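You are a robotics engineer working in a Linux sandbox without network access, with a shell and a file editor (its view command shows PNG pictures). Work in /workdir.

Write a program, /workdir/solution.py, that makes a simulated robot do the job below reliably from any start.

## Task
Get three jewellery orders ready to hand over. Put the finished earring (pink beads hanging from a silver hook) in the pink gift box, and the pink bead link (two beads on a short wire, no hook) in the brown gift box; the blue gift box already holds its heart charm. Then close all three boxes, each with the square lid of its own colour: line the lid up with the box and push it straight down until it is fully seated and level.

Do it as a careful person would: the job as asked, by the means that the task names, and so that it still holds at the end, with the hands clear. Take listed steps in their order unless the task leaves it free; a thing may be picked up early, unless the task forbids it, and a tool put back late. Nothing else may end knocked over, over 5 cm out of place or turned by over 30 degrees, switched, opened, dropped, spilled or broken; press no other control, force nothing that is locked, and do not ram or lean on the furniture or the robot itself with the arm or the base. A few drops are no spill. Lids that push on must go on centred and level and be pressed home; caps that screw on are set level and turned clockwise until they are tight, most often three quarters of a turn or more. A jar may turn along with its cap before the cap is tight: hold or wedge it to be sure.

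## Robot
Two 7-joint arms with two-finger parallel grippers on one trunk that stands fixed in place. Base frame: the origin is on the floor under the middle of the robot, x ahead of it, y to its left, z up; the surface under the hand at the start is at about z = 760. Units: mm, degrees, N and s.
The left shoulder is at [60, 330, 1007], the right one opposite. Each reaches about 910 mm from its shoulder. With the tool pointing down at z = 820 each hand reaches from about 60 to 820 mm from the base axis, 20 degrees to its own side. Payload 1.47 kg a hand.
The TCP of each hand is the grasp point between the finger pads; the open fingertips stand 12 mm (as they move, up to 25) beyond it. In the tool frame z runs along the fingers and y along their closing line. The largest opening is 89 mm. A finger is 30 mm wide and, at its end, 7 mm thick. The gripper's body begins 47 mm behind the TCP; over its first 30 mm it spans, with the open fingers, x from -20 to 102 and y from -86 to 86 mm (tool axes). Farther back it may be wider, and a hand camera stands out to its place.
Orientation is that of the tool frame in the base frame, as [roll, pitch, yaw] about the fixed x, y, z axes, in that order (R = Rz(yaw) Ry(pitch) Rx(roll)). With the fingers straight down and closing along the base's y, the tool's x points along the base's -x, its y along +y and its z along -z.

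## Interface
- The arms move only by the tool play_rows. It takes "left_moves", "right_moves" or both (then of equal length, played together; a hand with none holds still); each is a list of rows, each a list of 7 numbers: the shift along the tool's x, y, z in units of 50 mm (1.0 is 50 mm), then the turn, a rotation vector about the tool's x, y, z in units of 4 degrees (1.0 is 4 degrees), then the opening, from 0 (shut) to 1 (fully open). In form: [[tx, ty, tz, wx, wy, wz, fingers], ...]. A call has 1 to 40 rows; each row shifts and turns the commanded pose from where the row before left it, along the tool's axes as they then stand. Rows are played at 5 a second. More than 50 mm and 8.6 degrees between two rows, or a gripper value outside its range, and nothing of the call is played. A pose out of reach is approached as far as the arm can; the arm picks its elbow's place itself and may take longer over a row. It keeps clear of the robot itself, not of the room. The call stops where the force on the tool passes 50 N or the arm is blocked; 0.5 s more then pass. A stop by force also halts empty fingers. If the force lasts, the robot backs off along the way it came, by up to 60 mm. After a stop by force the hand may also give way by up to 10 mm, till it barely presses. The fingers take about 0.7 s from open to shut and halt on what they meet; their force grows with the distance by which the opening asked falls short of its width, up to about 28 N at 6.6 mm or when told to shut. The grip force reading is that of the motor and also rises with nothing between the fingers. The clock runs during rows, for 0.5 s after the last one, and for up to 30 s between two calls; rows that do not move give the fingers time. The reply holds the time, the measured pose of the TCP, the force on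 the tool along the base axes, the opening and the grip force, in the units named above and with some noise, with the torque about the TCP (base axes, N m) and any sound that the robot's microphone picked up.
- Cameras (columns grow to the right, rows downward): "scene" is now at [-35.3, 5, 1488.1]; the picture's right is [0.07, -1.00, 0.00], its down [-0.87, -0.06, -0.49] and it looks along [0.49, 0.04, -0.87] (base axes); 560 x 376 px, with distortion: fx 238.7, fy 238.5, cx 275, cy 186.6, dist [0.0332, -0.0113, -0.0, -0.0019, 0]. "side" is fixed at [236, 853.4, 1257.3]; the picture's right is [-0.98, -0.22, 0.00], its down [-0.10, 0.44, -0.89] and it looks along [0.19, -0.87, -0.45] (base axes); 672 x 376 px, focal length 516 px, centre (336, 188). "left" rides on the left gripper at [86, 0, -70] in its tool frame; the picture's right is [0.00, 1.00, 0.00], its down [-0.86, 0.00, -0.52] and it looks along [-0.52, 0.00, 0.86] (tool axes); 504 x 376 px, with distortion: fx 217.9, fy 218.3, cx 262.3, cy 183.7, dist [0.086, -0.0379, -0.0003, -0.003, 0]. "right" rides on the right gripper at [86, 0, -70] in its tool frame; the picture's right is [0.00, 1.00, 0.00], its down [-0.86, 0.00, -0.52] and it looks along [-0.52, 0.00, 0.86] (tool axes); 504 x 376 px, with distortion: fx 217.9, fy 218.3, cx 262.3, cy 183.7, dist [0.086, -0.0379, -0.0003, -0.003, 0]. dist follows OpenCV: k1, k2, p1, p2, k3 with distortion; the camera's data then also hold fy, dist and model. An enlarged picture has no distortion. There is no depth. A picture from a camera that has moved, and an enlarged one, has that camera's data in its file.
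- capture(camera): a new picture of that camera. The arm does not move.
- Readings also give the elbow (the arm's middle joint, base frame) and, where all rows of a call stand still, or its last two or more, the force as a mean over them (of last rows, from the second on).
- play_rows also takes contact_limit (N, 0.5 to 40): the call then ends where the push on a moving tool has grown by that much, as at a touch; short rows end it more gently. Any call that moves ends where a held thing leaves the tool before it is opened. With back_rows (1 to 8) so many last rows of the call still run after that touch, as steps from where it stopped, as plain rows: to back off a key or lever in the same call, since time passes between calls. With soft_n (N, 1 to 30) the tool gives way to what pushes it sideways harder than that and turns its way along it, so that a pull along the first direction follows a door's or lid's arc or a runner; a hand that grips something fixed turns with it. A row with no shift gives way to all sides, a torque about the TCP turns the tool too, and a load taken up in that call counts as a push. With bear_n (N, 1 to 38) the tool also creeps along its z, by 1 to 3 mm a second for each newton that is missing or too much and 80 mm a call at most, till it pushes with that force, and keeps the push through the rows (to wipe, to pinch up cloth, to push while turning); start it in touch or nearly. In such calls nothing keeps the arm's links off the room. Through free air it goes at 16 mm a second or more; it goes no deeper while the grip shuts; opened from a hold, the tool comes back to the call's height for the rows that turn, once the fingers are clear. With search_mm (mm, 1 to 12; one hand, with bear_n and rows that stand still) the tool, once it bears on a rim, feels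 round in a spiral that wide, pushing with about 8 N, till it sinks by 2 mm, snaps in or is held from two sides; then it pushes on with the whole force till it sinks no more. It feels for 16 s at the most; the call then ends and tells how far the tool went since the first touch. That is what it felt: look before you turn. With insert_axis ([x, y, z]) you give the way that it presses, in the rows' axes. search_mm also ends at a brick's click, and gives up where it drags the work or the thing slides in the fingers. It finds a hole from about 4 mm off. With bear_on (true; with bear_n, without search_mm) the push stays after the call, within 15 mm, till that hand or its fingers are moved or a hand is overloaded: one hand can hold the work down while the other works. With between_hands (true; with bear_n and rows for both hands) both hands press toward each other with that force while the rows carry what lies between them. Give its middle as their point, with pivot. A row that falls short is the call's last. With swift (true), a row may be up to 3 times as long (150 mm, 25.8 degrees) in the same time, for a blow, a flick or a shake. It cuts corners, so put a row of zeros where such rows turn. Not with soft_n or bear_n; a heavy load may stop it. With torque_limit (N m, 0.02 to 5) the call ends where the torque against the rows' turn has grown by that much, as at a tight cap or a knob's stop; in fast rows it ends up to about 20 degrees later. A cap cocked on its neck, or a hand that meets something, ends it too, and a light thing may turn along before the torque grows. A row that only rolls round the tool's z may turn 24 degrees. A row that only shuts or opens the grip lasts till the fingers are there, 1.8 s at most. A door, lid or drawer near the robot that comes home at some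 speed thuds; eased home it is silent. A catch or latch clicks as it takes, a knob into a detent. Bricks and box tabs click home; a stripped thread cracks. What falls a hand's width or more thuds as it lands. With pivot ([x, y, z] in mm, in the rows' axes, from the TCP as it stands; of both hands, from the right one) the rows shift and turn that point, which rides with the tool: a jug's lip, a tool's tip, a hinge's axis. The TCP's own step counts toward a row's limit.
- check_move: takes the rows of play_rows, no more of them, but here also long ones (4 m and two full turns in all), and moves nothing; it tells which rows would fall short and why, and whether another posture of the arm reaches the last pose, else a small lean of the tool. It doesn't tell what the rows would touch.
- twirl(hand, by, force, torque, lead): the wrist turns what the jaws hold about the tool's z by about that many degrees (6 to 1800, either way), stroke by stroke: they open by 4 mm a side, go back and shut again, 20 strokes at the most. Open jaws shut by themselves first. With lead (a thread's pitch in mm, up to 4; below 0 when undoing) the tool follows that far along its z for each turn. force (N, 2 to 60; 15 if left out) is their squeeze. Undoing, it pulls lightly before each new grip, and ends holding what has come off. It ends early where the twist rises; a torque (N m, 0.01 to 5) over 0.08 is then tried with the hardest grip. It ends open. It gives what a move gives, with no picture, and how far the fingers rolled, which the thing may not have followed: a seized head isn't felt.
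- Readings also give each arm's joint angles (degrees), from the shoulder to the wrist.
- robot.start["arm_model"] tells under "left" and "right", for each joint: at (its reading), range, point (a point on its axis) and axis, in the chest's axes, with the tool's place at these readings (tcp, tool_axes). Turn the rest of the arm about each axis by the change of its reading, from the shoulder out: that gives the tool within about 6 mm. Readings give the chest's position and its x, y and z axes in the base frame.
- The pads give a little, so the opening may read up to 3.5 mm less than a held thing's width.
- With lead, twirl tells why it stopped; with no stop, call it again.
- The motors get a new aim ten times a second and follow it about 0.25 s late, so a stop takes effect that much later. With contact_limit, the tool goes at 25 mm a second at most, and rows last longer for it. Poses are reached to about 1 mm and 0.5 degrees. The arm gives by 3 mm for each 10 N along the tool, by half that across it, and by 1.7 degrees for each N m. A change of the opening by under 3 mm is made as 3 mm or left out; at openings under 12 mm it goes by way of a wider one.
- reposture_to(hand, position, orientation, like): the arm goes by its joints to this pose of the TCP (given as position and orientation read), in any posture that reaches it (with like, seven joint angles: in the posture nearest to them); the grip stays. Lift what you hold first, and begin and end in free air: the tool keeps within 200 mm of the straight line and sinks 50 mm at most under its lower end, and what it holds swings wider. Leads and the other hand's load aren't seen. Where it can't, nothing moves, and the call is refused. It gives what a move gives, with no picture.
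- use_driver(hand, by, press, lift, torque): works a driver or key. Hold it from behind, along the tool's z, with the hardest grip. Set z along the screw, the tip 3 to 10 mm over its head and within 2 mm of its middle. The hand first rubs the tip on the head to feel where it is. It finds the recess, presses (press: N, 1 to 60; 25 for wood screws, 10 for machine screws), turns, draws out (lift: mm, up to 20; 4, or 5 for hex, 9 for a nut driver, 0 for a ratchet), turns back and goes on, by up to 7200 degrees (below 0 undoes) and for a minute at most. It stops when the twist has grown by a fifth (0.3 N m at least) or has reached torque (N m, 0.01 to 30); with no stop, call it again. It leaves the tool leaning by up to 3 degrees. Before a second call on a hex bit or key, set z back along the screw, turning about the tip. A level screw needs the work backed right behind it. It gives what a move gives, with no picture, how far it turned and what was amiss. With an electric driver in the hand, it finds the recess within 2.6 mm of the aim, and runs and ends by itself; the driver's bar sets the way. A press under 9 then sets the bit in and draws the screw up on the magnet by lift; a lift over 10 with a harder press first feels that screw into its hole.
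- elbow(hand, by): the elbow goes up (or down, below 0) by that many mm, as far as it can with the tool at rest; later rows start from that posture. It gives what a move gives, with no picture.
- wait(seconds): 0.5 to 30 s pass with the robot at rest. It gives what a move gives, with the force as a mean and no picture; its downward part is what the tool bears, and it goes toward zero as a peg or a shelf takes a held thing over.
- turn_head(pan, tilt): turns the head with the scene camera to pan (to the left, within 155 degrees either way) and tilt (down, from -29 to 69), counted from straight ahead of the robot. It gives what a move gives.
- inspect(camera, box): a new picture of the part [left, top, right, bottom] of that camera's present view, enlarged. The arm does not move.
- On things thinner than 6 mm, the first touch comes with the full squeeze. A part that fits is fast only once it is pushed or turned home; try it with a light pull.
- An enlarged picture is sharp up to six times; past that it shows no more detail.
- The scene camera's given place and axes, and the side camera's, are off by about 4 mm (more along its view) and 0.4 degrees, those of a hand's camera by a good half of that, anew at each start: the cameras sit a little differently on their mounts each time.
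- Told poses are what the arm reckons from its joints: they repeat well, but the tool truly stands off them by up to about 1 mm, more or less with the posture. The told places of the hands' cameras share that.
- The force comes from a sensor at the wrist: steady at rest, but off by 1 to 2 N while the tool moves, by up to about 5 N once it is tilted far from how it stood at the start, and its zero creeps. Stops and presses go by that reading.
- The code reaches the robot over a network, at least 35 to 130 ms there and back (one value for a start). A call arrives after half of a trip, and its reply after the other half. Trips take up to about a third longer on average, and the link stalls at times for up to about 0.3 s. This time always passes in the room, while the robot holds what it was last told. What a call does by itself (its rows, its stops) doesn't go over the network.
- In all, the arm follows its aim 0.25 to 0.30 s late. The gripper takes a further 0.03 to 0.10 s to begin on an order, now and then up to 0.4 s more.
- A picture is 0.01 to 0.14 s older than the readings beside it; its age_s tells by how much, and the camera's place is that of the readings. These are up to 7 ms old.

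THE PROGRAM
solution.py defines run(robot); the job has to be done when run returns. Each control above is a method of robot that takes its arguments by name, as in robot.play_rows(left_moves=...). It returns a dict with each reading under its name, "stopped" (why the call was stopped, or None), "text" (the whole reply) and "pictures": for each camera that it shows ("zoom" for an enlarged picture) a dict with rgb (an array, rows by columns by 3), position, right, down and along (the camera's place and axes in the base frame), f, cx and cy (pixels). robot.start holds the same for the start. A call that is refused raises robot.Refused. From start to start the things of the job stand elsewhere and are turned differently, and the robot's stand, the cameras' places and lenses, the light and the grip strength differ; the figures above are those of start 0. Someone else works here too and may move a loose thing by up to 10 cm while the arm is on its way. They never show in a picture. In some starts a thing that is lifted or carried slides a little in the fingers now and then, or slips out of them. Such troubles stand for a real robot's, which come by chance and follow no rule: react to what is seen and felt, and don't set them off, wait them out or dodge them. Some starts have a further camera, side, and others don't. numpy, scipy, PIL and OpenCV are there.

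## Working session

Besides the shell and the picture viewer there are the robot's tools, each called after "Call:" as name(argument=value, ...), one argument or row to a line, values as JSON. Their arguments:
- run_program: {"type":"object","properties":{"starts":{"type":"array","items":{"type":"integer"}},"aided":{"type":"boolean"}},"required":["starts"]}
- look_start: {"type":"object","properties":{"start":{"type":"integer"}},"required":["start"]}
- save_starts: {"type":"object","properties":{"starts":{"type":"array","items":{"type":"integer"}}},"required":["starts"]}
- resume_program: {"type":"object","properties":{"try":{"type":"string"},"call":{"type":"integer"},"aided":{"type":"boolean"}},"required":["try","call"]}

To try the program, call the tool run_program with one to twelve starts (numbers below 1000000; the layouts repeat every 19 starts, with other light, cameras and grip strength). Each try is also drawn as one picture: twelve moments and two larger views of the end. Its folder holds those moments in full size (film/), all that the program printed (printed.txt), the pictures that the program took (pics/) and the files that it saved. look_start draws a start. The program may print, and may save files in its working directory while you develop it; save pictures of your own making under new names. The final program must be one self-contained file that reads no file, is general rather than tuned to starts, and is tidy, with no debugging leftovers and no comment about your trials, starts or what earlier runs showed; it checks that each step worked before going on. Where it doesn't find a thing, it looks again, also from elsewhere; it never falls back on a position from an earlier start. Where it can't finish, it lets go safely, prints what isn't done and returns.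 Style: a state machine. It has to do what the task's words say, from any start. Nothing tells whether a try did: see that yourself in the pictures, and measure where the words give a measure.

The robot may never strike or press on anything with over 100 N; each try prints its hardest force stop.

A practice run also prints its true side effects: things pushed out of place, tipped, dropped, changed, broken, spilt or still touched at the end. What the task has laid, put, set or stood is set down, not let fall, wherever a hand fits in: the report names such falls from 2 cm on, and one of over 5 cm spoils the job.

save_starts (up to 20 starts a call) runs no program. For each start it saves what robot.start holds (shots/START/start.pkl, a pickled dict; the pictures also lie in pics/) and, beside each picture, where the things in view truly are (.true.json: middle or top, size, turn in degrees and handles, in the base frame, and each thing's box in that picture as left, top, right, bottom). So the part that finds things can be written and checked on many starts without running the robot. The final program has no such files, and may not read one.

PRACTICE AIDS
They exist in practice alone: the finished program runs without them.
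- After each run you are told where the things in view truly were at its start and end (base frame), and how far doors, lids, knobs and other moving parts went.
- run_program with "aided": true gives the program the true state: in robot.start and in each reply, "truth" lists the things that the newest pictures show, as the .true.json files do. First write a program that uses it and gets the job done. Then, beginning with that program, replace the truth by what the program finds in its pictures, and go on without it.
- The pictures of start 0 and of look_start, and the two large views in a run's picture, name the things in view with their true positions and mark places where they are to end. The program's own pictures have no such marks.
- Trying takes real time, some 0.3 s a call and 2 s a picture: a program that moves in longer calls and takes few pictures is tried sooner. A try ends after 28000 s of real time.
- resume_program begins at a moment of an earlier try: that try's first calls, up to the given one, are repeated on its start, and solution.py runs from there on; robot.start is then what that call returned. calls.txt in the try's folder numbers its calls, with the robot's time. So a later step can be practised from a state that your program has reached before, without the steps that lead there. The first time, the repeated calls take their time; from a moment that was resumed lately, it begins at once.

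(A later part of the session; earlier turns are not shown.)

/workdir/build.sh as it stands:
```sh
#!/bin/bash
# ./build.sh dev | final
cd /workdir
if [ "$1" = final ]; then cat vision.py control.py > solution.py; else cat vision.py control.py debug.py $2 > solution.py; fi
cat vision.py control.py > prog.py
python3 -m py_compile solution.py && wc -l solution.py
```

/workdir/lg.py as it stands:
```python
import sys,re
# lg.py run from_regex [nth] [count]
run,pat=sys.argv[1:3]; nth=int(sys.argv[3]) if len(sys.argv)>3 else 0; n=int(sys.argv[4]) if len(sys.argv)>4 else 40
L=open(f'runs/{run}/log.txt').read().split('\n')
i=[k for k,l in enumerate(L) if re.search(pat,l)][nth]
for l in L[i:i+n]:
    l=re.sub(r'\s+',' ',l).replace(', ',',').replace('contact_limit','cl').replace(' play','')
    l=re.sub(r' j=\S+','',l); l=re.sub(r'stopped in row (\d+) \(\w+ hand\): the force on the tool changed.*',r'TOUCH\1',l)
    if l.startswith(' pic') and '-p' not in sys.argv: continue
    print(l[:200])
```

```bash
cd /workdir && cat vision.py
```

```text
"""Pack two pieces of jewellery into their gift boxes and close three boxes.

The head camera surveys the bench, the hand cameras measure each thing just
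before it is touched, and a state machine checks every step before the next.
Units are mm, degrees, N and s; places are in the robot's base frame.
"""
from contextlib import suppress
from dataclasses import dataclass
from enum import Enum, auto
from functools import cached_property, partial
from itertools import product

import cv2
import numpy as np
from scipy import ndimage
from scipy.spatial.transform import Rotation

# ------------------------------------------------------------------ the things
TABLE = 760.0
BOX_HALF, BOX_HEIGHT, BOX_WALL = 35.0, 26.0, 1.5
LID_HALF, LID_HEIGHT = 37.25, 12.0
RIM = TABLE + BOX_HEIGHT
LID_LYING = TABLE + LID_HEIGHT          # top of a lid that lies on the bench
LID_SEATED = RIM + 1.5                  # top of a lid that is pressed home
BEAD_RADIUS = 3.0
# Hue of the card as (log red/green, log blue/green), relative to the grey bench.
HUES = {"pink": np.array([0.15, 0.075]),
        "brown": np.array([0.15, -0.265]),
        "blue": np.array([-0.195, 0.03])}
UP = np.array([0.0, 0.0, 1.0])
SIDES = [np.array(n, float) for n in ((1, 0, 0), (0, 1, 0), (-1, 0, 0), (0, -1, 0))]


def unit(v):
    return v / np.linalg.norm(v, axis=-1, keepdims=True)


def heading(yaw):
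    return np.array([np.cos(np.radians(yaw)), np.sin(np.radians(yaw)), 0.0])


def wrap(angle, period=360.0):
    return (angle + period / 2) % period - period / 2


def at_height(point, z):
    return np.array([point[0], point[1], z], float)


def apart(a, b):
    return float(np.hypot(a[0] - b[0], a[1] - b[1]))


@dataclass
class Pose:
    """A frame. For a box or a lid it sits in the middle of the top."""
    p: np.ndarray
    r: Rotation

    @staticmethod
    def level(point, yaw):
        return Pose(np.array(point, float), Rotation.from_euler("z", yaw, degrees=True))

    def __mul__(self, other):
        return Pose(self.apply(other.p), self.r * other.r)

    def apply(self, points):
        return self.r.apply(points) + self.p

    def inverse(self):
        return Pose(-self.r.inv().apply(self.p), self.r.inv())

    def moved(self, shift):
        return Pose(self.p + shift, self.r)

    @property
    def yaw(self):
        x = self.r.apply([1.0, 0, 0])
        return float(np.degrees(np.arctan2(x[1], x[0])))

    @property
    def tilt(self):
        return float(np.degrees(np.arccos(min(1.0, abs(self.r.apply(UP)[2])))))


def block(half_x, half_y, z_low, z_high):
    return np.array(list(product((-half_x, half_x), (-half_y, half_y), (z_low, z_high))), float)


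def patch(half_x, y_from, y_to):
    """Points that cover a rectangle, about one for each square millimetre."""
    return np.array(list(product(np.arange(0.5 - half_x, half_x),
                                 np.arange(y_from + 0.5, y_to), [0.0])))


def outside(square, half, points):
    """How far points lie outside a square; below zero within it."""
    return np.abs(square.inverse().apply(points)[..., :2]).max(-1) - half


BOX_SOLID = block(BOX_HALF + 1, BOX_HALF + 1, -BOX_HEIGHT, 0.5)
LID_SOLID = block(LID_HALF + 0.5, LID_HALF + 0.5, -LID_HEIGHT, 0.5)


# -------------------------------------------------------------------- pictures
def log_hue(rgb):
    logs = np.log(rgb + 4.0)
    return np.stack([logs[..., 0] - logs[..., 1], logs[..., 2] - logs[..., 1]], -1)


def log_light(rgb):
    return np.log(rgb.mean(-1) + 4.0)


def likeness(hue, colour):
    """From 0 to 1: how much a hue looks like the card of this colour."""
    size = np.linalg.norm(HUES[colour])
    axis = HUES[colour] / size
    along = hue @ axis / size
    across = np.abs(hue @ np.array([-axis[1], axis[0]])) / size
    return (np.clip(along, 0, 1) * np.clip(2.0 - across / 0.35, 0, 1)
            * np.clip(3.5 - along, 0, 1)).astype(np.float32)


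def told_camera(picture):
    axes = np.column_stack([picture["right"], picture["down"], picture["along"]])
    return Pose(np.array(picture["position"], float), Rotation.from_matrix(axes))


class View:
    """A picture without distortion, together with its camera."""

    def __init__(self, picture, camera=None, known_grey=None):
        camera = camera or told_camera(picture)
        self.rgb = picture["rgb"].astype(np.float32)
        self.origin, self.axes = camera.p, camera.r.as_matrix().T
        self.f = picture["f"]
        self.centre = np.array([picture["cx"], picture["cy"]]) - 0.5
        self.clear = self.rgb.max(-1) > 0
        self.known_grey = known_grey

    @staticmethod
    def stitched(pictures):
        """One wide view out of several enlargements from the same camera pose."""
        f = pictures[0]["f"]
        boxes = [(np.array([[0, 0], p["rgb"].shape[1::-1]]) - [p["cx"], p["cy"]]) * f / p["f"]
                 for p in pictures]
        low, high = np.min(boxes, (0, 1)), np.max(boxes, (0, 1))
        size = tuple(int(n) for n in high - low)
        total = np.zeros(size[::-1] + (4,), np.float32)
        for p, box in zip(pictures, boxes):
            scale = f / p["f"]
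            to_wide = np.column_stack([scale * np.eye(2), box[0] - low + (scale - 1) / 2])
            inside = np.pad(np.ones(np.subtract(p["rgb"].shape[:2], 4), np.uint8), 2)
            weight = cv2.distanceTransform(inside, cv2.DIST_L1, 3)[..., None]
            total += cv2.warpAffine(np.dstack([p["rgb"] * weight, weight]), to_wide, size)
        rgb = total[..., :3] / np.maximum(total[..., 3:], 1e-6)
        return View({**pictures[0], "rgb": rgb, "cx": -low[0], "cy": -low[1]})

    def depth(self, points):
        return (points - self.origin) @ self.axes[2]

    def project(self, points):
        local = (points - self.origin) @ self.axes.T
        return self.f * local[..., :2] / np.maximum(local[..., 2:], 1e-3) + self.centre

    def sample(self, pixels):
        return cv2.remap(self.rgb, pixels.astype(np.float32), None, cv2.INTER_LINEAR,
                         borderMode=cv2.BORDER_REPLICATE)

    def shows(self, pixels):
        col, row = np.moveaxis(np.round(np.clip(pixels, -1, 1e5)).astype(int), -1, 0)
        rows, cols = self.clear.shape
        inside = (col >= 0) & (col < cols) & (row >= 0) & (row < rows)
        return inside & self.clear[np.clip(row, 0, rows - 1), np.clip(col, 0, cols - 1)]

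    def without(self, *solids):
        """The same view, blind where these convex solids stand in the way."""
        view = object.__new__(View)
        mask = self.clear.astype(np.uint8)
        for corners in solids:
            outline = np.clip(self.project(corners), -1e4, 1e4).astype(np.int32)
            cv2.fillConvexPoly(mask, cv2.convexHull(outline), 0)
        view.__dict__.update(self.__dict__, clear=mask > 0)
        return view

    @cached_property
    def grey(self):
        """The hue of the bare bench: the commonest one among the light pixels."""
        smooth = cv2.blur(self.rgb, (5, 5))[::4, ::4][self.clear[::4, ::4]]
        hues = log_hue(smooth[smooth.mean(-1) > 0.6 * np.median(smooth)])
        grey, radii = self.known_grey, (0.04, 0.04)
        if grey is None:
            grey, radii = np.median(hues, 0), (0.1, 0.05, 0.05)
        for radius in radii:
            near = hues[np.linalg.norm(hues - grey, axis=1) < radius]
            grey = np.median(near, 0) if len(near) > 0.1 * len(hues) else grey
        return grey


class Plan:
    """A view redrawn as seen from above, true to scale at one height."""

    def __init__(self, view, low, high, z, step):
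        self.low, self.z, self.step = np.array(low[:2], float), z, step
        x, y = np.meshgrid(np.arange(low[0], high[0], step),
                           np.arange(low[1], high[1], step), indexing="ij")
        points = np.dstack([x, y, np.full_like(x, z)])
        pixels = view.project(points)
        pixels_per_cell = step * view.f / max(view.depth(points.mean((0, 1))), 50.0)
        source = cv2.GaussianBlur(view.rgb, (0, 0), max(0.3, 0.35 * pixels_per_cell))
        self.rgb = cv2.remap(source, pixels.astype(np.float32), None, cv2.INTER_LINEAR,
                             borderMode=cv2.BORDER_REPLICATE)
        self.seen = view.shows(pixels)
        self.hue = log_hue(self.rgb) - view.grey.astype(np.float32)
        self.light = log_light(self.rgb)

    @staticmethod
    def around(view, point, radius, z, step):
        return Plan(view, point - radius, point + radius, z, step)

    def points(self, cells):
        xy = self.low + np.asarray(cells) * self.step
        return np.concatenate([xy, np.full(xy.shape[:-1] + (1,), self.z)], -1)

    def background(self, layer, width):
        """The local median of a layer over about this width."""
        skip = max(1, round(width / self.step / 9))
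        filled = np.where(self.seen, layer, np.median(layer[self.seen]) if self.seen.any() else 0)
        small = cv2.resize(filled.astype(np.float32), None, fx=1 / skip, fy=1 / skip,
                           interpolation=cv2.INTER_AREA)
        small = ndimage.median_filter(small, 9, mode="nearest")
        return cv2.resize(small, layer.shape[::-1], interpolation=cv2.INTER_LINEAR)

    def local_hue(self, width):
        return self.hue - np.dstack([self.background(self.hue[..., i], width) for i in (0, 1)])

    def squares(self, layer, bands, turn, least, most):
        """Best places for a square pattern: bands of (from, to, weight) round its middle."""
        reach = int(1.42 * bands[-1][1] / self.step) + 1
        x, y = np.mgrid[-reach:reach + 1, -reach:reach + 1] * self.step
        layer = np.where(self.seen, layer, 0).astype(np.float32)
        yaws, scores = np.arange(0, 90, turn), []
        for yaw in yaws:
            c, s, _ = heading(yaw)
            out = np.maximum(np.abs(c * x + s * y), np.abs(c * y - s * x))
            masks = [np.clip((np.minimum(out - a, b - out)) / self.step + 0.5, 0, 1)
                     for a, b, _ in bands]
            kernel = sum(band[2] * m / m.sum() for band, m in zip(bands, masks))
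            scores.append(cv2.filter2D(layer, -1, kernel.astype(np.float32),
                                       borderType=cv2.BORDER_CONSTANT))
        best, which = np.max(scores, 0), np.argmax(scores, 0)
        peaks = np.argwhere((best == ndimage.maximum_filter(best, int(30 / self.step)))
                            & (best > least))
        peaks = sorted(map(tuple, peaks), key=lambda cell: -best[cell])[:most]
        return [Pose.level(self.points(cell), yaws[which[cell]]) for cell in peaks]


# ---------------------------------------------------------------- edge fitting
FLAT = (1, 1, 0, 0, 0, 1)       # which of x, y, z and the three turns a fit may change
LEVEL = (1, 1, 1, 0, 0, 1)
FREE = (1, 1, 1, 1, 1, 1)
SHIFT = (1, 1, 1, 0, 0, 0)
PROFILE_STEP = 0.5              # pixels between the samples across an edge


@dataclass
class Fit:
    pose: Pose
    share: float = 0.0          # of the visible outline, the part that matches
    length: float = 0.0         # the length that matches


def slope(profiles):
    return ndimage.gaussian_filter1d(profiles, 1.0 / PROFILE_STEP, axis=1, order=1,
                                     mode="nearest") / PROFILE_STEP


def fit_edges(view, pose, outline, respond, reaches, free):
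    """Move a pose till the edges of its outline lie on the peaks of a response.

    outline(pose, view) lists (start, end, outward) in the thing's own frame;
    respond(profiles, pixels per mm) rates the samples across those edges.
    """
    fit, free = Fit(pose), np.array(free, bool)
    for reach in reaches:
        body, runs, outs = [], [], []
        for start, end, outward in outline(pose, view):
            count = max(2, int(np.linalg.norm(end - start) / 1.5))
            body += list(np.linspace(start, end, count + 2)[1:-1])
            runs += [unit(end - start)] * count
            outs += [outward] * count
        body = np.array(body)
        points = pose.apply(body)
        pixels = view.project(points)
        run = unit(view.project(points + pose.r.apply(runs)) - pixels)
        out = view.project(points + pose.r.apply(outs)) - pixels
        normal = run[:, ::-1] * [1, -1]
        across = (out * normal).sum(1)
        normal *= np.where(across < 0, -1, 1)[:, None]
        scale = view.f / max(np.median(view.depth(points)), 20.0)
        keep = view.shows(pixels - 2 * normal) & view.shows(pixels + 2 * normal)
        if keep.sum() < 8:
            return Fit(pose)
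        body, pixels, normal, run = body[keep], pixels[keep], normal[keep], run[keep]
        span, margin = max(reach * scale, 1.5), 1.5 * scale + 3
        offsets = np.arange(-(span + margin), span + margin, PROFILE_STEP)
        lines = pixels[:, None] + offsets[:, None] * normal[:, None]
        profiles = np.mean([view.sample(lines + k * max(0.5 * scale, 1) * run[:, None])
                            for k in (-1, -0.5, 0, 0.5, 1)], 0)
        response = respond(profiles, np.abs(across[keep]))
        peak = np.argmax(np.where(np.abs(offsets) <= span, response, -np.inf), 1)
        before, top, after = (response[np.arange(len(peak)), peak + k] for k in (-1, 0, 1))
        found = (top > 1) & (top >= before) & (top >= after)
        fine = 0.5 * (after - before) / np.maximum(2 * top - before - after, 1e-6)
        targets = pixels + (offsets[peak] + PROFILE_STEP * np.clip(fine, -1, 1))[:, None] * normal
        tolerance = max(0.2 * reach * scale, 0.5)
        for widen in (4, 2, 1, 1):
            points = pose.apply(body)
            pixels = view.project(points)
            misses = ((targets - pixels) * normal).sum(1)
            by_shift = np.stack([((view.project(points + 0.1 * e) - pixels) * normal).sum(1) * 10
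                                 for e in np.eye(3)], 1)
            jacobian = np.hstack([by_shift, np.cross(points - pose.p, by_shift) / 40])[:, free]
            weighted = jacobian.T * found / (1 + (misses / (widen * tolerance)) ** 2) ** 2
            change = np.zeros(6)
            change[free] = np.linalg.solve(
                weighted @ jacobian + 0.01 * scale ** 2 * np.eye(free.sum()), weighted @ misses)
            pose = Pose(pose.p + change[:3], Rotation.from_rotvec(change[3:] / 40) * pose.r)
        good = found & (np.abs(misses) < max(0.35 * scale, 0.9))
        fit = Fit(pose, good.mean(), 1.5 * good.sum())
    return fit


def any_edge(profiles, _):
    return np.linalg.norm(slope(profiles), axis=2) / (0.012 * profiles.mean((1, 2))[:, None] + 0.3)


def dark_edge(profiles, _):
    return slope(profiles.mean(2)) / 5.0


def colour_edge(view, colour):
    def respond(profiles, _):
        smooth = ndimage.uniform_filter1d(profiles, 3, axis=1)
        return -slope(likeness(log_hue(smooth) - view.grey, colour)) / 0.05
    return respond


def light_line(profiles, scales):
    """Response to a box's rim: two edges a wall apart, mostly with the lighter part between."""
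    rise = slope(log_light(profiles))
    half = np.maximum(0.5 * BOX_WALL * scales, 1.0)[:, None] / PROFILE_STEP
    rows, cols = np.indices(rise.shape).astype(float)
    inner = ndimage.map_coordinates(rise, [rows, cols - half], order=1, mode="nearest")
    outer = -ndimage.map_coordinates(rise, [rows, cols + half], order=1, mode="nearest")
    return sum(np.tanh(np.maximum(edge, -0.25 * edge) / 0.12) for edge in (inner, outer)) / 0.1


def faces_camera(pose, view, normal, half):
    return (pose.inverse().apply(view.origin) @ normal) > half


def rim_outline(pose, view):
    half = BOX_HALF - BOX_WALL / 2
    return [(half * n - (half - 1) * np.cross(UP, n), half * n + (half - 1) * np.cross(UP, n), n)
            for n in SIDES]


def lid_outline(pose, view, width):
    """The silhouette: the lower edge of each side in view, else its upper edge."""
    edges = []
    shown = [faces_camera(pose, view, n, LID_HALF) for n in SIDES]
    for i, n in enumerate(SIDES):
        along = SIDES[(i + 1) % 4]
        middle = LID_HALF * n - LID_HEIGHT * UP * shown[i]
        edges.append((middle - (LID_HALF - 1) * along, middle + (LID_HALF - 1) * along, n))
        if shown[i] != shown[(i + 1) % 4]:
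            corner = LID_HALF * (n + along)
            edges.append((corner, corner - LID_HEIGHT * UP, along if shown[i] else n))
    return np.array(edges) * [1, width / (2 * LID_HALF), 1]


def fit_box(view, pose, free):
    rough = fit_edges(view, pose, rim_outline, light_line, (3.5, 2.1), FLAT)
    return fit_edges(view, rough.pose, rim_outline, light_line, (2.5, 1.5, 0.8), free)


def fit_lid(view, pose, colour, free, width=2 * LID_HALF):
    """Fit a lid; between the fingers it is narrower than it is long."""
    rough = fit_edges(view, pose, partial(lid_outline, width=width), colour_edge(view, colour),
                      (6.0, 3.6, 2.0), free)
    if view.f / view.depth(rough.pose.p) < 1.5:
        return rough
    return refit_lid(view, rough.pose, free, width)


def refit_lid(view, pose, free, width):
    """The fine part of the fit, for a lid whose place is known to a millimetre."""
    return fit_edges(view, pose, partial(lid_outline, width=width), any_edge, (1.0, 0.7), free)


# -------------------------------------------------------------- boxes and lids
def colours_at(view, points):
    """How much these points look like each colour of card; None if they are not in view."""
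    pixels = view.project(points)
    pixels = pixels[view.shows(pixels)]
    if len(pixels) < 20:
        return None
    hue = log_hue(view.sample(pixels[None])[0]) - view.grey
    return {colour: float(likeness(hue, colour).mean()) for colour in HUES}


def find_boxes(view, low, high, close, expected=()):
    """The open boxes in a part of the bench, the clearest first, as (colour, pose).

    The colour is None where the view shows none of the outer walls. A close
    view also tells the height, and has to match better.
    """
    plan = Plan(view, low, high, RIM, 1.25)
    detail = np.clip(plan.light - cv2.GaussianBlur(plan.light, (0, 0), 2.5), -0.05, 0.05) / 0.05
    bands = ((29.5, 32.5, -0.7), (33.0, 35.5, 1.0), (36.0, 38.5, -0.3))
    free, least = (LEVEL, 0.8) if close else (FLAT, 0.6)
    ranked = []
    for guess in (*expected, *plan.squares(detail, bands, 3, 0.25, 8)):
        fit = fit_box(view, guess, free)
        box, eye = fit.pose, view.origin[2] - RIM
        if fit.share < least or fit.length < 110 or abs(box.p[2] - RIM) > 4:
            continue
        spots = [BOX_HALF * n + a * np.cross(UP, n) - d * UP for n in SIDES
                 if faces_camera(box, view, n, BOX_HALF + 0.2 * eye)
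                 for a in np.linspace(-30, 30, 21) for d in (7, 11, 15, 19)]
        walls = colours_at(view, box.apply(spots)) if spots else None
        if walls is None:
            ranked.append((fit.share + 0.25, None, box))
        elif max(walls.values()) > 0.3:
            colour = max(walls, key=walls.get)
            ranked.append((fit.share + 0.3 * walls[colour], colour, box))
    return [entry[1:] for entry in sorted(ranked, key=lambda entry: -entry[0])]


def find_lid(view, colour, low, high, close):
    """The pose of this colour's lid in a part of the bench, or None.

    A close view also tells height and tilt, and finds a lid that lies on a box.
    """
    bands = ((-9.0, 35.0, 1.0), (40.0, 48.0, -0.5))
    free, heights = (FREE, (LID_LYING, LID_SEATED + 3)) if close else (FLAT, (LID_LYING,))
    fits = []
    for z in heights:
        plan = Plan(view, low, high, z, 2.0)
        fits += [fit_lid(view, guess, colour, free)
                 for guess in plan.squares(likeness(plan.hue, colour), bands, 5, 0.5, 3)]
    fits = [fit for fit in fits if fit.share > 0.53 and fit.length > 150]
    return max(fits, key=lambda fit: fit.share).pose if fits else None


def is_seated(lid):
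    return abs(lid.p[2] - LID_SEATED) < 1.8 and lid.tilt < 1.5


# ------------------------------------------------------------------- jewellery
@dataclass
class Jewel:
    """A pair of beads. Its x axis runs along the wire, toward the hook if there is one."""
    pose: Pose
    score: float
    wire: np.ndarray            # points of the bare wire that hangs on the beads

    @property
    def kind(self):
        return "earring" if len(self.wire) > 25 else "link"


def disc(radius):
    size = 2 * int(round(radius)) + 1
    return cv2.getStructuringElement(cv2.MORPH_ELLIPSE, (size, size))


def attached_wire(view, beads):
    """Thin dark lines that run on from the beads, beyond their own loops."""
    plan = Plan.around(view, beads.p, 40, TABLE + 1.5, 0.5)
    light = cv2.GaussianBlur(plan.light, (0, 0), 0.7)
    dark = cv2.morphologyEx(light, cv2.MORPH_BLACKHAT, disc(4))
    thin = plan.seen & (dark > max(0.08, 3.5 * np.median(dark)))
    points = plan.points(np.moveaxis(np.indices(dark.shape), 0, -1))
    along, across, _ = np.moveaxis((points - beads.p) @ beads.r.as_matrix(), -1, 0)
    core = (np.abs(along) < 8) & (np.abs(across) < 2.5)
    labels, _ = ndimage.label(cv2.dilate(thin.astype(np.uint8), disc(3)) | core)
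    return points[thin & (labels == labels[core][0]) & (np.hypot(along, across) > 12.5)]


def find_jewels(view, low, high, step, least):
    """Pairs of pink beads in a part of the bench, the likeliest first."""
    plan = Plan(view, low, high, TABLE + BEAD_RADIUS, step)
    hue = cv2.GaussianBlur(plan.hue, (0, 0), 0.8 / step)
    magenta = np.minimum(hue.sum(2), 3 * hue[..., 1] + 0.35)
    spots = cv2.morphologyEx(magenta, cv2.MORPH_TOPHAT, disc(6 / step))
    pink = np.clip(np.minimum(spots, magenta + 0.1) / 0.25, 0, 1) * plan.seen
    pink *= (hue[..., 0] < 0.45) & (plan.light > np.median(plan.light[plan.seen]) - 1.1)
    not_bare = np.clip(np.abs(hue - np.median(hue[plan.seen], 0)).max(2) / 0.06 - 0.5, 0, 1)
    reach = int(16 / step)
    x, y = np.mgrid[-reach:reach + 1, -reach:reach + 1] * step

    def mean(layer, weights):
        return cv2.filter2D(layer.astype(np.float32), -1, weights / weights.sum())

    yaws, scores = np.arange(0, 180, 15), []
    for yaw in yaws:
        c, s, _ = heading(yaw)
        along, across = c * x + s * y, c * y - s * x
        one, other = (mean(pink, np.exp(-((along - at) ** 2 + across ** 2) / 4.5))
                      for at in (-3.7, 3.7))
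        out = np.hypot(np.maximum(np.abs(along) - 4, 0), across)
        around = mean(pink, np.exp(-(out - 7.5) ** 2 / 2))
        scores.append(np.sqrt(np.maximum(one * other, 0)) - around)
    best = np.max(scores, 0) - 0.6 * mean(not_bare, np.exp(-(np.hypot(x, y) - 12) ** 2 / 8))
    peaks = np.argwhere((best == ndimage.maximum_filter(best, int(16 / step))) & (best > least))
    jewels = []
    for cell in sorted(map(tuple, peaks), key=lambda cell: -best[cell])[:8]:
        turns = np.array([score[cell] for score in scores])
        yaw = np.degrees(np.angle(turns @ np.exp(2j * np.radians(yaws)))) / 2
        centre = plan.points(cell)
        wire = attached_wire(view, Pose.level(centre, yaw))
        if ((wire - centre) @ heading(yaw)).sum() < 0:
            yaw += 180
        jewels.append(Jewel(Pose.level(centre, yaw), float(best[cell]), wire))
    return jewels


class Clutter:
    """A map of what lies on the bench: 1 on solid things, a little on wires and edges."""

    def __init__(self, view, low, high, step):
        plan = self.plan = Plan(view, low, high, TABLE + 2, step)
        light = cv2.GaussianBlur(plan.light, (0, 0), 1.0)
        coloured = np.abs(cv2.GaussianBlur(plan.hue, (0, 0), 1.5)).max(2) > 0.12
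        dark = light < np.percentile(light[plan.seen], 70) - 0.8
        solid = cv2.morphologyEx((coloured | dark).astype(np.uint8), cv2.MORPH_OPEN, disc(3))
        lines = ((np.hypot(*np.gradient(light)) > 0.035) & plan.seen).astype(np.uint8)
        lumps = cv2.morphologyEx(cv2.morphologyEx(lines, cv2.MORPH_CLOSE, disc(1)),
                                 cv2.MORPH_OPEN, disc(4))
        self.layer = np.maximum(solid * plan.seen | lumps, 0.15 * lines)

    def at(self, points):
        cells = (points[..., :2] - self.plan.low) / self.plan.step
        return ndimage.map_coordinates(self.layer, np.moveaxis(cells, -1, 0), order=1)
```

```bash
cd /workdir && cat inj.py; cat debug.py; cat e.py | tail -3; python3 lg.py 025_start1 "== pick_jewel" 0 14; ./build.sh final
```

```text
# ---- practice only: let go once in each step
import random
TRIES = 6
_J = {}
_hover = Arm.hover
def _drop(arm):
    was = arm.asked
    arm.grip(was + (12 if was < 20 else 6)); arm.play([[0] * 6] * 2); arm.grip(was)
    dbg("!! INJECT", _J["job"].step, _J["mode"], _fmt(arm.pose))
    raise Setback("*")
def _hover2(self, point, yaw, height=LOOK, beyond=0.0, step=40.0):
    job = _J["job"]
    if sys._getframe(1).f_code.co_name == "approach_box" and job.step not in _J and job.step in _J["steps"]:
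        _J[job.step] = 1
        u = _J["rng"].random(); _J["mode"] = "mid" if u < 0.45 else "hover"
        if u < 0.45:
            f = _J["rng"].uniform(0.15, 0.95)
            p = self.pose.p + f * (point + beyond * heading(yaw) - self.pose.p)
            y0 = self.coordinates(self.pose)[5]
            _hover(self, p, y0 + f * wrap(yaw - y0), height, 0, step)
        else:
            _hover(self, point, yaw, height, beyond, step)
        _drop(self)
    _hover(self, point, yaw, height, beyond, step)
Arm.hover = _hover2
_as = Job.after_setback
def _after(self, trouble):
    import io, contextlib
    with contextlib.redirect_stdout(io.StringIO()):
        return _as(self, trouble)
Job.after_setback = _after
def run(robot):
    job = _J["job"] = Job(Logged(robot))
    _J["rng"] = random.Random(str(robot.start["left_position"])); _J["steps"] = STEPS
    job.todo = list(STEPS)
    try:
        job.run()
    finally:
        pickle.dump(_PICS, open("pics.pkl", "wb"))


# ---- development wrapper (not part of the final program)
import pickle, time, sys, re, traceback
_LOG = open("log.txt", "w")
_PICS = []
TRIES = 4
def dbg(*a):
    print(*a, file=_LOG, flush=True)
def _fmt(p):
    if p is None: return "None"
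    e = p.r.as_euler("xyz", degrees=True)
    return "(%.2f %.2f %.2f | %.2f %.2f %.2f)" % (*p.p, *e)
class Logged:
    def __init__(s, robot):
        s.r = robot; s.start = robot.start; s.Refused = robot.Refused; s.truth = {}
    def __getattr__(s, name):
        f = getattr(s.r, name)
        def call(**kw):
            r = f(**kw)
            if name in ("play_rows", "reposture_to", "wait"):
                h = kw.get("hand") or ("left" if "left_moves" in kw else "right")
                rows = kw.get(h + "_moves", [])
                o = {k: v for k, v in kw.items() if k not in (h + "_moves", "position", "orientation", "like", "hand")}
                e = r[h + "_orientation"]
                dbg("   %6.1f %s %s n=%d %s pos=%s rpy=%s F=%s T=%s op=%s/%s j=%s %s" % (r["clock"], name[:4], h[0], len(rows), o or "", r[h + "_position"],
                    [round(wrap(e[0] - 180), 1), e[1], round(wrap(e[2] - 180), 1)], r[h + "_force"], r[h + "_torque"], r[h + "_opening"], r[h + "_grasp_force"], ",".join("%.0f" % q for q in r[h + "_joint angles"]), (r["stopped"] or "")[:90]))
                m = re.search(r"(?i)[^\n]*(sound|heard|click|thud|out of reach)[^\n]*", r["text"])
                if m: dbg("   SOUND", m.group(0)[-150:])
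            return r
        return call
def _wrap_state(name):
    f = getattr(Job, name)
    def g(self):
        dbg("==", name, self.todo[:1])
        t = time.process_time()
        try:
            return f(self)
        except Setback as e:
            dbg("!! setback", e); raise
        except Exception as e:
            dbg("!! CRASH", traceback.format_exc()); raise
        finally:
            if name == "survey":
                dbg("   boxes", {c: _fmt(p) for c, p in self.boxes.items()}, "lids", {c: _fmt(p) for c, p in self.lids.items()})
                dbg("   leads", [(j.pose.p[:2].round().tolist(), round(j.score, 2), len(j.wire)) for j in self.leads])
            if name in ("find_jewel", "pick_jewel") and self.jewel: dbg("   jewel", _fmt(self.jewel.pose), round(self.jewel.score, 2), len(self.jewel.wire))
            if name in ("align_lid", "put_jewel"): dbg("   box", _fmt(self.box), "in_hand", self.load and _fmt(self.load.in_hand))
            if name == "find_lid": dbg("   lid", _fmt(self.lid))
    setattr(Job, name, g)
for _s in State:
    _wrap_state(_s.name.lower())
def _wrap_fit(name):
    f = globals()[name]
    def g(view, *a, **k):
        r = f(view, *a, **k)
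        if sys._getframe(1).f_code.co_name not in ("find_boxes", "find_lid", "<listcomp>"):
            dbg("   ", name, _fmt(r.pose), "share %.2f len %.0f" % (r.share, r.length))
        return r
    globals()[name] = g
_wrap_fit("fit_lid"); _wrap_fit("fit_box")
_rf = refit_lid
def refit_lid(view, pose, *a):
    r = _rf(view, pose, *a)
    if sys._getframe(1).f_code.co_name == "lid_has_shifted":
        dbg("    SHIFT", _fmt(pose.inverse() * r.pose), "%.2f share %.2f" % (np.abs(r.pose.apply(LID_SOLID) - pose.apply(LID_SOLID)).max(), r.share))
    return r
_sl = Job.sight_lid
def _sight_lid(self, p, radius):
    r = _sl(self, p, radius); dbg("    sight_lid", sys._getframe(1).f_code.co_name, radius, _fmt(r)); return r
Job.sight_lid = _sight_lid
_se = Arm.settle
def _settle(self, target, points):
    e0 = (self.pose.apply(points) - target.apply(points)).mean(0)
    _se(self, target, points)
    dbg("    SETTLE", e0.round(2), target.r.inv().apply((self.pose.apply(points) - target.apply(points)).mean(0)).round(2), _fmt(target.inverse() * self.pose))
Arm.settle = _settle
_pic = Arm.picture_of
def _picture_of(self, points):
    v = _pic(self, points)
    fr = sys._getframe(1); names = []
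    while fr and len(names) < 6:
        names.append(fr.f_code.co_name); fr = fr.f_back
    _PICS.append(dict(rgb=v.rgb.astype(np.uint8), origin=v.origin, axes=v.axes, f=v.f, centre=v.centre, hand=self.pose.p, quat=self.pose.r.as_quat(), opening=self.opening, grey=self.grey, names=names, arm=self.name, clock=self.reading.get("clock")))
    dbg("    pic", len(_PICS) - 1, names[:3])
    return v
Arm.picture_of = _picture_of
_cal = Arm.calibrate
def _calibrate(self):
    _cal(self); dbg("    mount", self.name, round(self.match,2), self.mount.p.round(2))
Arm.calibrate = _calibrate
_plan = Job.plan_grasp
def _plan_grasp(self):
    r = _plan(self); dbg("    grasp", (self.jewel.pose.inverse().apply(r[0])).round(1), "turn", round(wrap(r[1] - self.jewel.pose.yaw, 180)), "opening", r[2]); return r
Job.plan_grasp = _plan_grasp
_fj = find_jewels
def find_jewels(view, low, high, step, least):
    r = _fj(view, low, high, step, min(least, 0.2))
    if step < 1: dbg("    jewels", [(j.pose.p[:2].round(1).tolist(), round(j.pose.yaw), round(j.score, 2), len(j.wire)) for j in r[:4]])
    return [j for j in r if j.score > least]
def run(robot):
    try:
        Job(Logged(robot)).run()
    finally:
        pickle.dump(_PICS, open("pics.pkl", "wb"))

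_sb = Job.sight_box
def _sight_box(self, p, radius):
    r = _sb(self, p, radius); dbg("    sight_box", radius, _fmt(r)); return r
Job.sight_box = _sight_box
    finally:
        pickle.dump(_PICS, open("pics.pkl", "wb"))
STEPS = ["earring", "link", "pink", "brown", "blue"]
== pick_jewel ['earring']
 29.2 r n=1 pos=[752.6,-175.5,825.3] rpy=[0.2,0.0,-40.9] F=[0.4,-0.2,-0.4] T=[0.03,0.07,0.0] op=88.8/0.0 
 jewels [([752.5,-174.5],-41,0.74,244)]
 grasp [-6. 0. 0.] turn 0 opening 18.0
 31.8 r n=2 pos=[752.5,-175.5,825.2] rpy=[0.2,0.0,-41.3] F=[0.5,-0.2,-0.2] T=[0.04,0.08,0.01] op=17.6/0.0 
 32.7 r n=1 pos=[747.0,-170.9,825.1] rpy=[0.2,0.0,-40.8] F=[0.2,0.0,-0.3] T=[0.02,0.03,0.0] op=17.6/0.0 
 34.7 r n=7 {'cl': 3.0} pos=[748.5,-170.6,793.6] rpy=[-0.4,0.1,-40.8] F=[0.1,0.0,0.1] T=[0.0,0.02,0.0] op=17.6/0.1 
 37.9 r n=13 {'cl': 2.5} pos=[748.4,-170.5,784.9] rpy=[0.2,0.0,-40.8] F=[0.0,-0.3,0.3] T=[0.01,0.04,0.01] op=17.6/0.0 TOUCH13
 39.2 r n=2 pos=[748.4,-170.3,785.2] rpy=[0.2,0.0,-40.8] F=[0.2,0.0,-0.1] T=[0.01,0.04,0.0] op=5.6/24.6 
 40.0 r n=4 pos=[748.1,-170.3,786.1] rpy=[0.5,0.0,-40.8] F=[0.5,-0.3,-0.9] T=[0.06,0.07,0.01] op=0.0/20.3 stopped in row 1 (right hand): the force on the tool passed its limit at 50 N (the reading
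!! setback the right arm was stopped: stopped in row 1 (right hand): the force on the tool passed its limit at 50 N (the readings are from after the stop); the commanded pose is now the measured one
 jewel (752.50 -174.50 763.00 | 0.00 0.00 -40.78) 0.74 244
== recover ['earring']
1286 solution.py
```

```bash
cd /workdir && ls runs/025_start1; cat runs/025_start1/printed.txt | head; grep -n "50 N" -r runs/*/log.txt | cut -c1-400 | head -20; python3 lg.py 025_start1 "== pick_jewel" 1 16; grep -n "fell short" -B8 runs/025_start11/log.txt | cut -c1-260
```

```text
calls.txt
film
film.png
log.txt
pics
pics.pkl
printed.txt
solution.py
Both pieces are packed and all three boxes are closed.
runs/017_start7/log.txt:30:     35.6 play r n=2  pos=[731.0, -364.1, 789.8] rpy=[-0.1, -0.1, -148.2] F=[-0.1, -0.3, 0.6] T=[0.06, -0.01, -0.02] op=0.0/20.3 j=-152,-67,123,67,54,72,-58 stopped in row 1 (right hand): the force on the tool passed its limit at 50 N (the reading
runs/022_start10/log.txt:113:    sight_box 50 None
runs/022_start10/log.txt:117:    sight_box 150 None
runs/022_start10/log.txt:121:    sight_box 150 None
runs/022_start10/log.txt:129:    sight_box 50 None
runs/022_start3/log.txt:215:    sight_box 50 None
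runs/022_start3/log.txt:219:    sight_box 150 None
runs/023_start20/log.txt:145:    141.2 play l n=2  pos=[596.3, 224.9, 791.1] rpy=[-0.1, 0.3, 31.1] F=[-0.1, -0.1, 1.1] T=[-0.04, 0.02, 0.0] op=1.9/0.1 j=-39,46,58,107,-49,56,-107 stopped in row 1 (left hand): the force on the tool passed its limit at 50 N (the readings
runs/025_start1/log.txt:35:     40.0 play r n=4  pos=[748.1, -170.3, 786.1] rpy=[0.5, 0.0, -40.8] F=[0.5, -0.3, -0.9] T=[0.06, 0.07, 0.01] op=0.0/20.3 j=-7,74,55,46,-54,79,-110 stopped in row 1 (right hand): the force on the tool passed its limit at 50 N (the reading
runs/025_start1/log.txt:36:!! setback the right arm was stopped: stopped in row 1 (right hand): the force on the tool passed its limit at 50 N (the readings are from after the stop); the commanded pose is now the measured one
runs/025_start1/log.txt:108:    sight_box 50 None
runs/025_start1/log.txt:111:    sight_box 150 None
runs/025_start1/log.txt:114:    sight_box 150 None
runs/025_start1/log.txt:531:    sight_box 50 None
runs/025_start1/log.txt:535:    sight_box 150 None
== pick_jewel ['earring']
 63.9 r n=1 pos=[774.5,-182.1,824.3] rpy=[-4.0,0.9,-66.0] F=[0.5,-0.2,-0.8] T=[0.04,0.06,0.0] op=88.4/0.1 
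 jewels [([774.5,-182.0],-66,0.7,227)]
 grasp [-8. 0. -0.1] turn 0 opening 18.0
 66.4 r n=2 pos=[775.0,-181.4,824.0] rpy=[-4.1,0.9,-66.1] F=[0.7,0.2,-0.5] T=[-0.02,0.09,0.0] op=18.4/0.0 
 67.2 r n=1 pos=[768.9,-174.9,825.0] rpy=[-3.1,0.6,-66.0] F=[0.5,-0.5,-0.9] T=[0.09,0.06,0.01] op=18.4/0.1 
 69.1 r n=7 {'cl': 3.0} pos=[770.4,-175.1,794.4] rpy=[-3.2,0.6,-66.1] F=[0.5,-0.6,-0.5] T=[0.08,0.07,0.02] op=18.4/0.1 
 72.3 r n=14 {'cl': 2.5} pos=[770.4,-175.2,785.8] rpy=[-3.1,0.5,-66.1] F=[0.5,-0.6,-0.2] T=[0.04,0.06,0.01] op=18.4/0.3 TOUCH13
 74.0 r n=5 pos=[770.4,-175.7,785.6] rpy=[-2.7,0.3,-66.0] F=[0.3,-0.4,-0.4] T=[0.07,0.04,0.01] op=5.6/24.2 
 75.4 r n=4 pos=[769.7,-175.7,805.2] rpy=[-2.6,0.3,-66.1] F=[1.0,-0.3,-0.9] T=[0.06,0.15,0.0] op=5.6/24.5 
 jewel (774.50 -182.00 763.00 | 0.00 0.00 -66.06) 0.7 227
== put_jewel ['earring']
 79.0 r n=15 pos=[490.0,-53.8,840.8] rpy=[-0.3,0.1,-88.4] F=[0.4,-0.4,-0.4] T=[0.07,0.07,0.01] op=5.6/24.7 
 80.2 r n=2 pos=[490.0,-53.7,840.8] rpy=[-0.3,0.1,-88.3] F=[0.5,-0.4,-0.3] T=[0.06,0.08,0.0] op=12.0/0.0 
 81.2 r n=2 pos=[490.0,-53.7,840.8] rpy=[-0.3,0.1,-88.3] F=[0.4,-0.4,-0.4] T=[0.07,0.07,0.0] op=12.0/0.0 
222-    259.0 play r n=5 {'contact_limit': 3.0} pos=[478.9, -371.5, 779.7] rpy=[0.5, -0.2, 157.8] F=[-0.2, -0.5, 0.0] T=[0.06, -0.04, 0.0] op=80.8/0.2 j=-140,-15,136,139,21,31,1 
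223-    260.2 play r n=2  pos=[479.4, -371.2, 779.5] rpy=[0.5, -0.2, 157.8] F=[-0.2, -0.4, 0.1] T=[0.05, -0.05, -0.01] op=74.5/2.4 j=-140,-15,136,139,21,31,1 
224-    261.6 play r n=3  pos=[479.1, -371.3, 794.1] rpy=[0.5, -0.2, 157.8] F=[-0.3, -0.3, -0.1] T=[0.04, -0.05, 0.0] op=73.9/2.0 j=-141,-12,136,139,16,33,4 
225-== align_lid ['pink']
226-    268.8 play r n=35  pos=[544.6, -99.4, 819.6] rpy=[1.2, 0.1, 20.3] F=[0.1, 0.2, 0.0] T=[-0.01, 0.01, 0.0] op=73.9/2.1 j=-149,-24,175,112,1,45,-175 
227-   SOUND ht hand out of reach, approached as far as the arm can: row 33 (row 33: joint 3, 7 at its end (1 is at the shoulder); short by 3.0 mm and 4.0 degrees)
228-    269.7 play r n=3  pos=[544.2, -97.1, 818.4] rpy=[1.6, -0.1, 21.3] F=[-0.1, 0.0, -0.6] T=[0.02, -0.03, 0.0] op=73.9/1.8 j=-149,-24,175,112,1,45,-176 
229-   SOUND ight hand out of reach, approached as far as the arm can: row 1 (row 1: joint 3, 7 at its end (1 is at the shoulder); short by 5.0 mm and 6.0 degrees)
230:!! setback the right arm fell short of its aim
```

```bash
cd /workdir && grep -n -i "force" runs/025_start1/calls.txt | head -5; sed -n 20,32p runs/025_start1/calls.txt | cut -c1-200; sed -n 22,31p runs/017_start7/log.txt | cut -c1-200; sed -n 136,146p runs/023_start20/log.txt | cut -c1-200; ls runs/025_start1/film runs/025_start1/pics | head -30; grep -c "== pick_jewel" runs/0[12]*/log.txt | awk -F: '{s+=$2} END {print s}'
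```

```text
20 29.3 s inspect
21 31.8 s play_rows
22 32.7 s play_rows
23 34.7 s play_rows
24 37.9 s play_rows
25 39.2 s play_rows
26 40.0 s play_rows
27 41.2 s play_rows
28 43.8 s play_rows
29 45.5 s play_rows
30 46.7 s play_rows
31 48.2 s play_rows
32 50.1 s play_rows
     27.4 play r n=4  pos=[742.0, -357.9, 825.4] rpy=[0.0, 0.1, -136.5] F=[-0.3, 0.0, 0.2] T=[0.0, -0.06, -0.01] op=88.9/0.1 j=-155,-65,124,60,50,77,-66 
    pic 3 ['look', 'look_around', 'nearest_jewel']
    jewels [([742.0, -357.5], -148, 0.44, 1725)]
    grasp [14.  0.  0.] turn 0 opening 13.0
     29.3 play r n=2  pos=[741.8, -357.7, 824.9] rpy=[0.1, 0.1, -136.5] F=[-0.4, 0.2, 0.3] T=[-0.01, -0.06, -0.01] op=13.3/0.1 j=-155,-65,124,60,50,77,-66 
     30.6 play r n=2  pos=[730.2, -365.3, 826.1] rpy=[-0.1, -0.1, -147.8] F=[0.0, -0.1, 0.2] T=[0.02, 0.01, 0.01] op=13.3/0.0 j=-152,-64,122,66,52,75,-58 
     32.6 play r n=7 {'contact_limit': 3.0} pos=[730.1, -364.5, 792.2] rpy=[-0.1, -0.1, -147.7] F=[-0.1, -0.2, 0.3] T=[0.04, -0.02, -0.01] op=13.3/0.0 j=-152,-66,123,67,54,72,-58 
     34.6 play r n=11 {'contact_limit': 2.5} pos=[730.0, -364.1, 788.3] rpy=[-0.1, -0.1, -147.7] F=[-0.4, -0.2, 0.4] T=[0.04, -0.06, -0.01] op=13.3/0.1 j=-152,-67,123,67,54,72,-58 stopped in row 7 (ri
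     35.6 play r n=2  pos=[731.0, -364.1, 789.8] rpy=[-0.1, -0.1, -148.2] F=[-0.1, -0.3, 0.6] T=[0.06, -0.01, -0.02] op=0.0/20.3 j=-152,-67,123,67,54,72,-58 stopped in row 1 (right hand): the force on
     36.8 play r n=2  pos=[730.6, -364.2, 789.2] rpy=[0.0, -0.1, -148.2] F=[-0.4, -0.3, 0.3] T=[0.04, -0.07, -0.01] op=12.9/0.1 j=-152,-67,123,67,54,72,-58 
== pick_jewel ['link']
    133.9 play l n=1  pos=[599.7, 227.4, 825.6] rpy=[-0.1, 0.1, 30.0] F=[-0.3, 0.0, 0.4] T=[0.0, -0.03, 0.01] op=88.8/0.1 j=-41,44,62,106,-46,60,-110 
    pic 14 ['look', 'look_around', 'nearest_jewel']
    jewels [([600.0, 227.5], -149, 0.8, 72)]
    grasp [4. 0. 0.] turn 0 opening 18.0
    135.7 play l n=2  pos=[599.6, 227.7, 825.4] rpy=[-0.1, 0.1, 30.0] F=[0.0, 0.1, 0.0] T=[-0.01, 0.01, 0.0] op=17.6/0.1 j=-41,44,62,106,-46,60,-110 
    136.4 play l n=1  pos=[596.6, 225.3, 825.4] rpy=[-0.1, 0.1, 31.0] F=[-0.3, -0.2, 0.2] T=[0.04, -0.02, 0.0] op=17.6/0.2 j=-41,44,62,106,-46,59,-109 
    138.4 play l n=7 {'contact_limit': 3.0} pos=[596.8, 225.3, 793.0] rpy=[0.3, -0.3, 31.1] F=[0.1, -0.1, 0.3] T=[0.03, 0.01, 0.0] op=17.6/0.0 j=-39,47,59,107,-48,56,-107 
    140.2 play l n=12 {'contact_limit': 2.5} pos=[596.5, 224.9, 789.5] rpy=[-0.1, 0.0, 31.1] F=[-0.1, 0.2, 0.7] T=[-0.05, 0.02, 0.0] op=17.6/0.1 j=-39,47,58,107,-49,56,-107 stopped in row 6 (left hand
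    141.2 play l n=2  pos=[596.3, 224.9, 791.1] rpy=[-0.1, 0.3, 31.1] F=[-0.1, -0.1, 1.1] T=[-0.04, 0.02, 0.0] op=1.9/0.1 j=-39,46,58,107,-49,56,-107 stopped in row 1 (left hand): the force on the too
    142.3 play l n=2  pos=[596.4, 225.2, 790.8] rpy=[-0.1, 0.2, 31.1] F=[0.0, 0.0, 0.1] T=[0.0, 0.01, 0.0] op=18.1/0.0 j=-39,47,58,107,-49,56,-107 
runs/025_start1/film:
00_0s.png
01_27s.png
02_50s.png
03_79s.png
04_105s.png
05_134s.png
06_179s.png
07_223s.png
08_281s.png
09_347s.png
10_434s.png
11_517s.png

runs/025_start1/pics:
000_left.json
000_left.png
000_right.json
000_right.png
000_scene.json
000_scene.png
000_side.json
000_side.png
006_zoom.json
006_zoom.png
007_zoom.json
007_zoom.png
008_zoom.json
008_zoom.png
009_zoom.json
149
```

```bash
cd /workdir && cat ev.py; grep -h "!! setback" runs/01[3-9]*/log.txt runs/02[0-4]*/log.txt | cut -c1-70 | sort | uniq -c | sort -rn; grep -l "slipped\|slid in" runs/*/log.txt
```

```text
import sys,glob,re,numpy as np
# ev.py RUNS : moved things, slides, catches
for r in sys.argv[1].split(','):
  for f in sorted(glob.glob(f'runs/{r}_start*/log.txt')):
    L=open(f).read().split('\n'); ev=[]; st=''; last=None; hist=[]
    for i,l in enumerate(L):
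        if l.startswith('=='): st=l[3:]; last=None
        m=re.search(r'(sight_lid find_lid|sight_box) (\d+) (None|\((\S+) (\S+))',l)
        if m:
            if m.group(3)=='None': ev.append(st+' none'+m.group(2))
            else:
                p=np.array([float(m.group(4)),float(m.group(5))])
                if last is not None and np.linalg.norm(p-last)>3: ev.append(st+' jump%.0f'%np.linalg.norm(p-last))
                last=p
        if 'left the tool' in l and '!!' not in l: ev.append(st+' LEFT op='+re.search(r'op=(\S+)',l).group(1))
        if 'caught on the rim' in l or 'slid in' in l:
            sh=[x for x in L[i-4:i] if 'SHIFT' in x]; se=[x for x in L[i-12:i] if 'SETTLE' in x]
            ev.append(st+' '+l[11:].split()[2]+' '+(re.sub(r'\s+',' ',sh[-1]) if sh else 'force')+(' settle '+se[-1].split('] [')[1].split(']')[0] if se else ''))
        m=re.search(r'in_hand \((\S+) (\S+) (\S+) \| (\S+) (\S+) (\S+)\)',l)
        if m and 'align' in st and (abs(float(m.group(1)))>2 or abs(float(m.group(5)))>3): ev.append(st+' '+m.group(0))
    if ev: print(f.split('/')[1],'; '.join(ev).replace("'",""))
     20 !! setback the lid caught on the rim
     12 !! setback it is not what the head camera saw
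      8 !! setback the fingers did not get down into the box
      7 !! setback the fingers did not close on the beads
      4 !! setback the right arm fell short of its aim
      2 !! setback the left arm was stopped: stopped in row 1 (left hand): the
      2 !! setback it is not to be seen in its box
      1 !! setback the lid slid in the fingers
      1 !! setback the lid is not to be seen on its box
      1 !! setback the lid is not seated
      1 !! setback the left arm was stopped: stopped in row 7 (left hand): the
      1 !! setback the brown box can't be measured
runs/017_start13/log.txt
```

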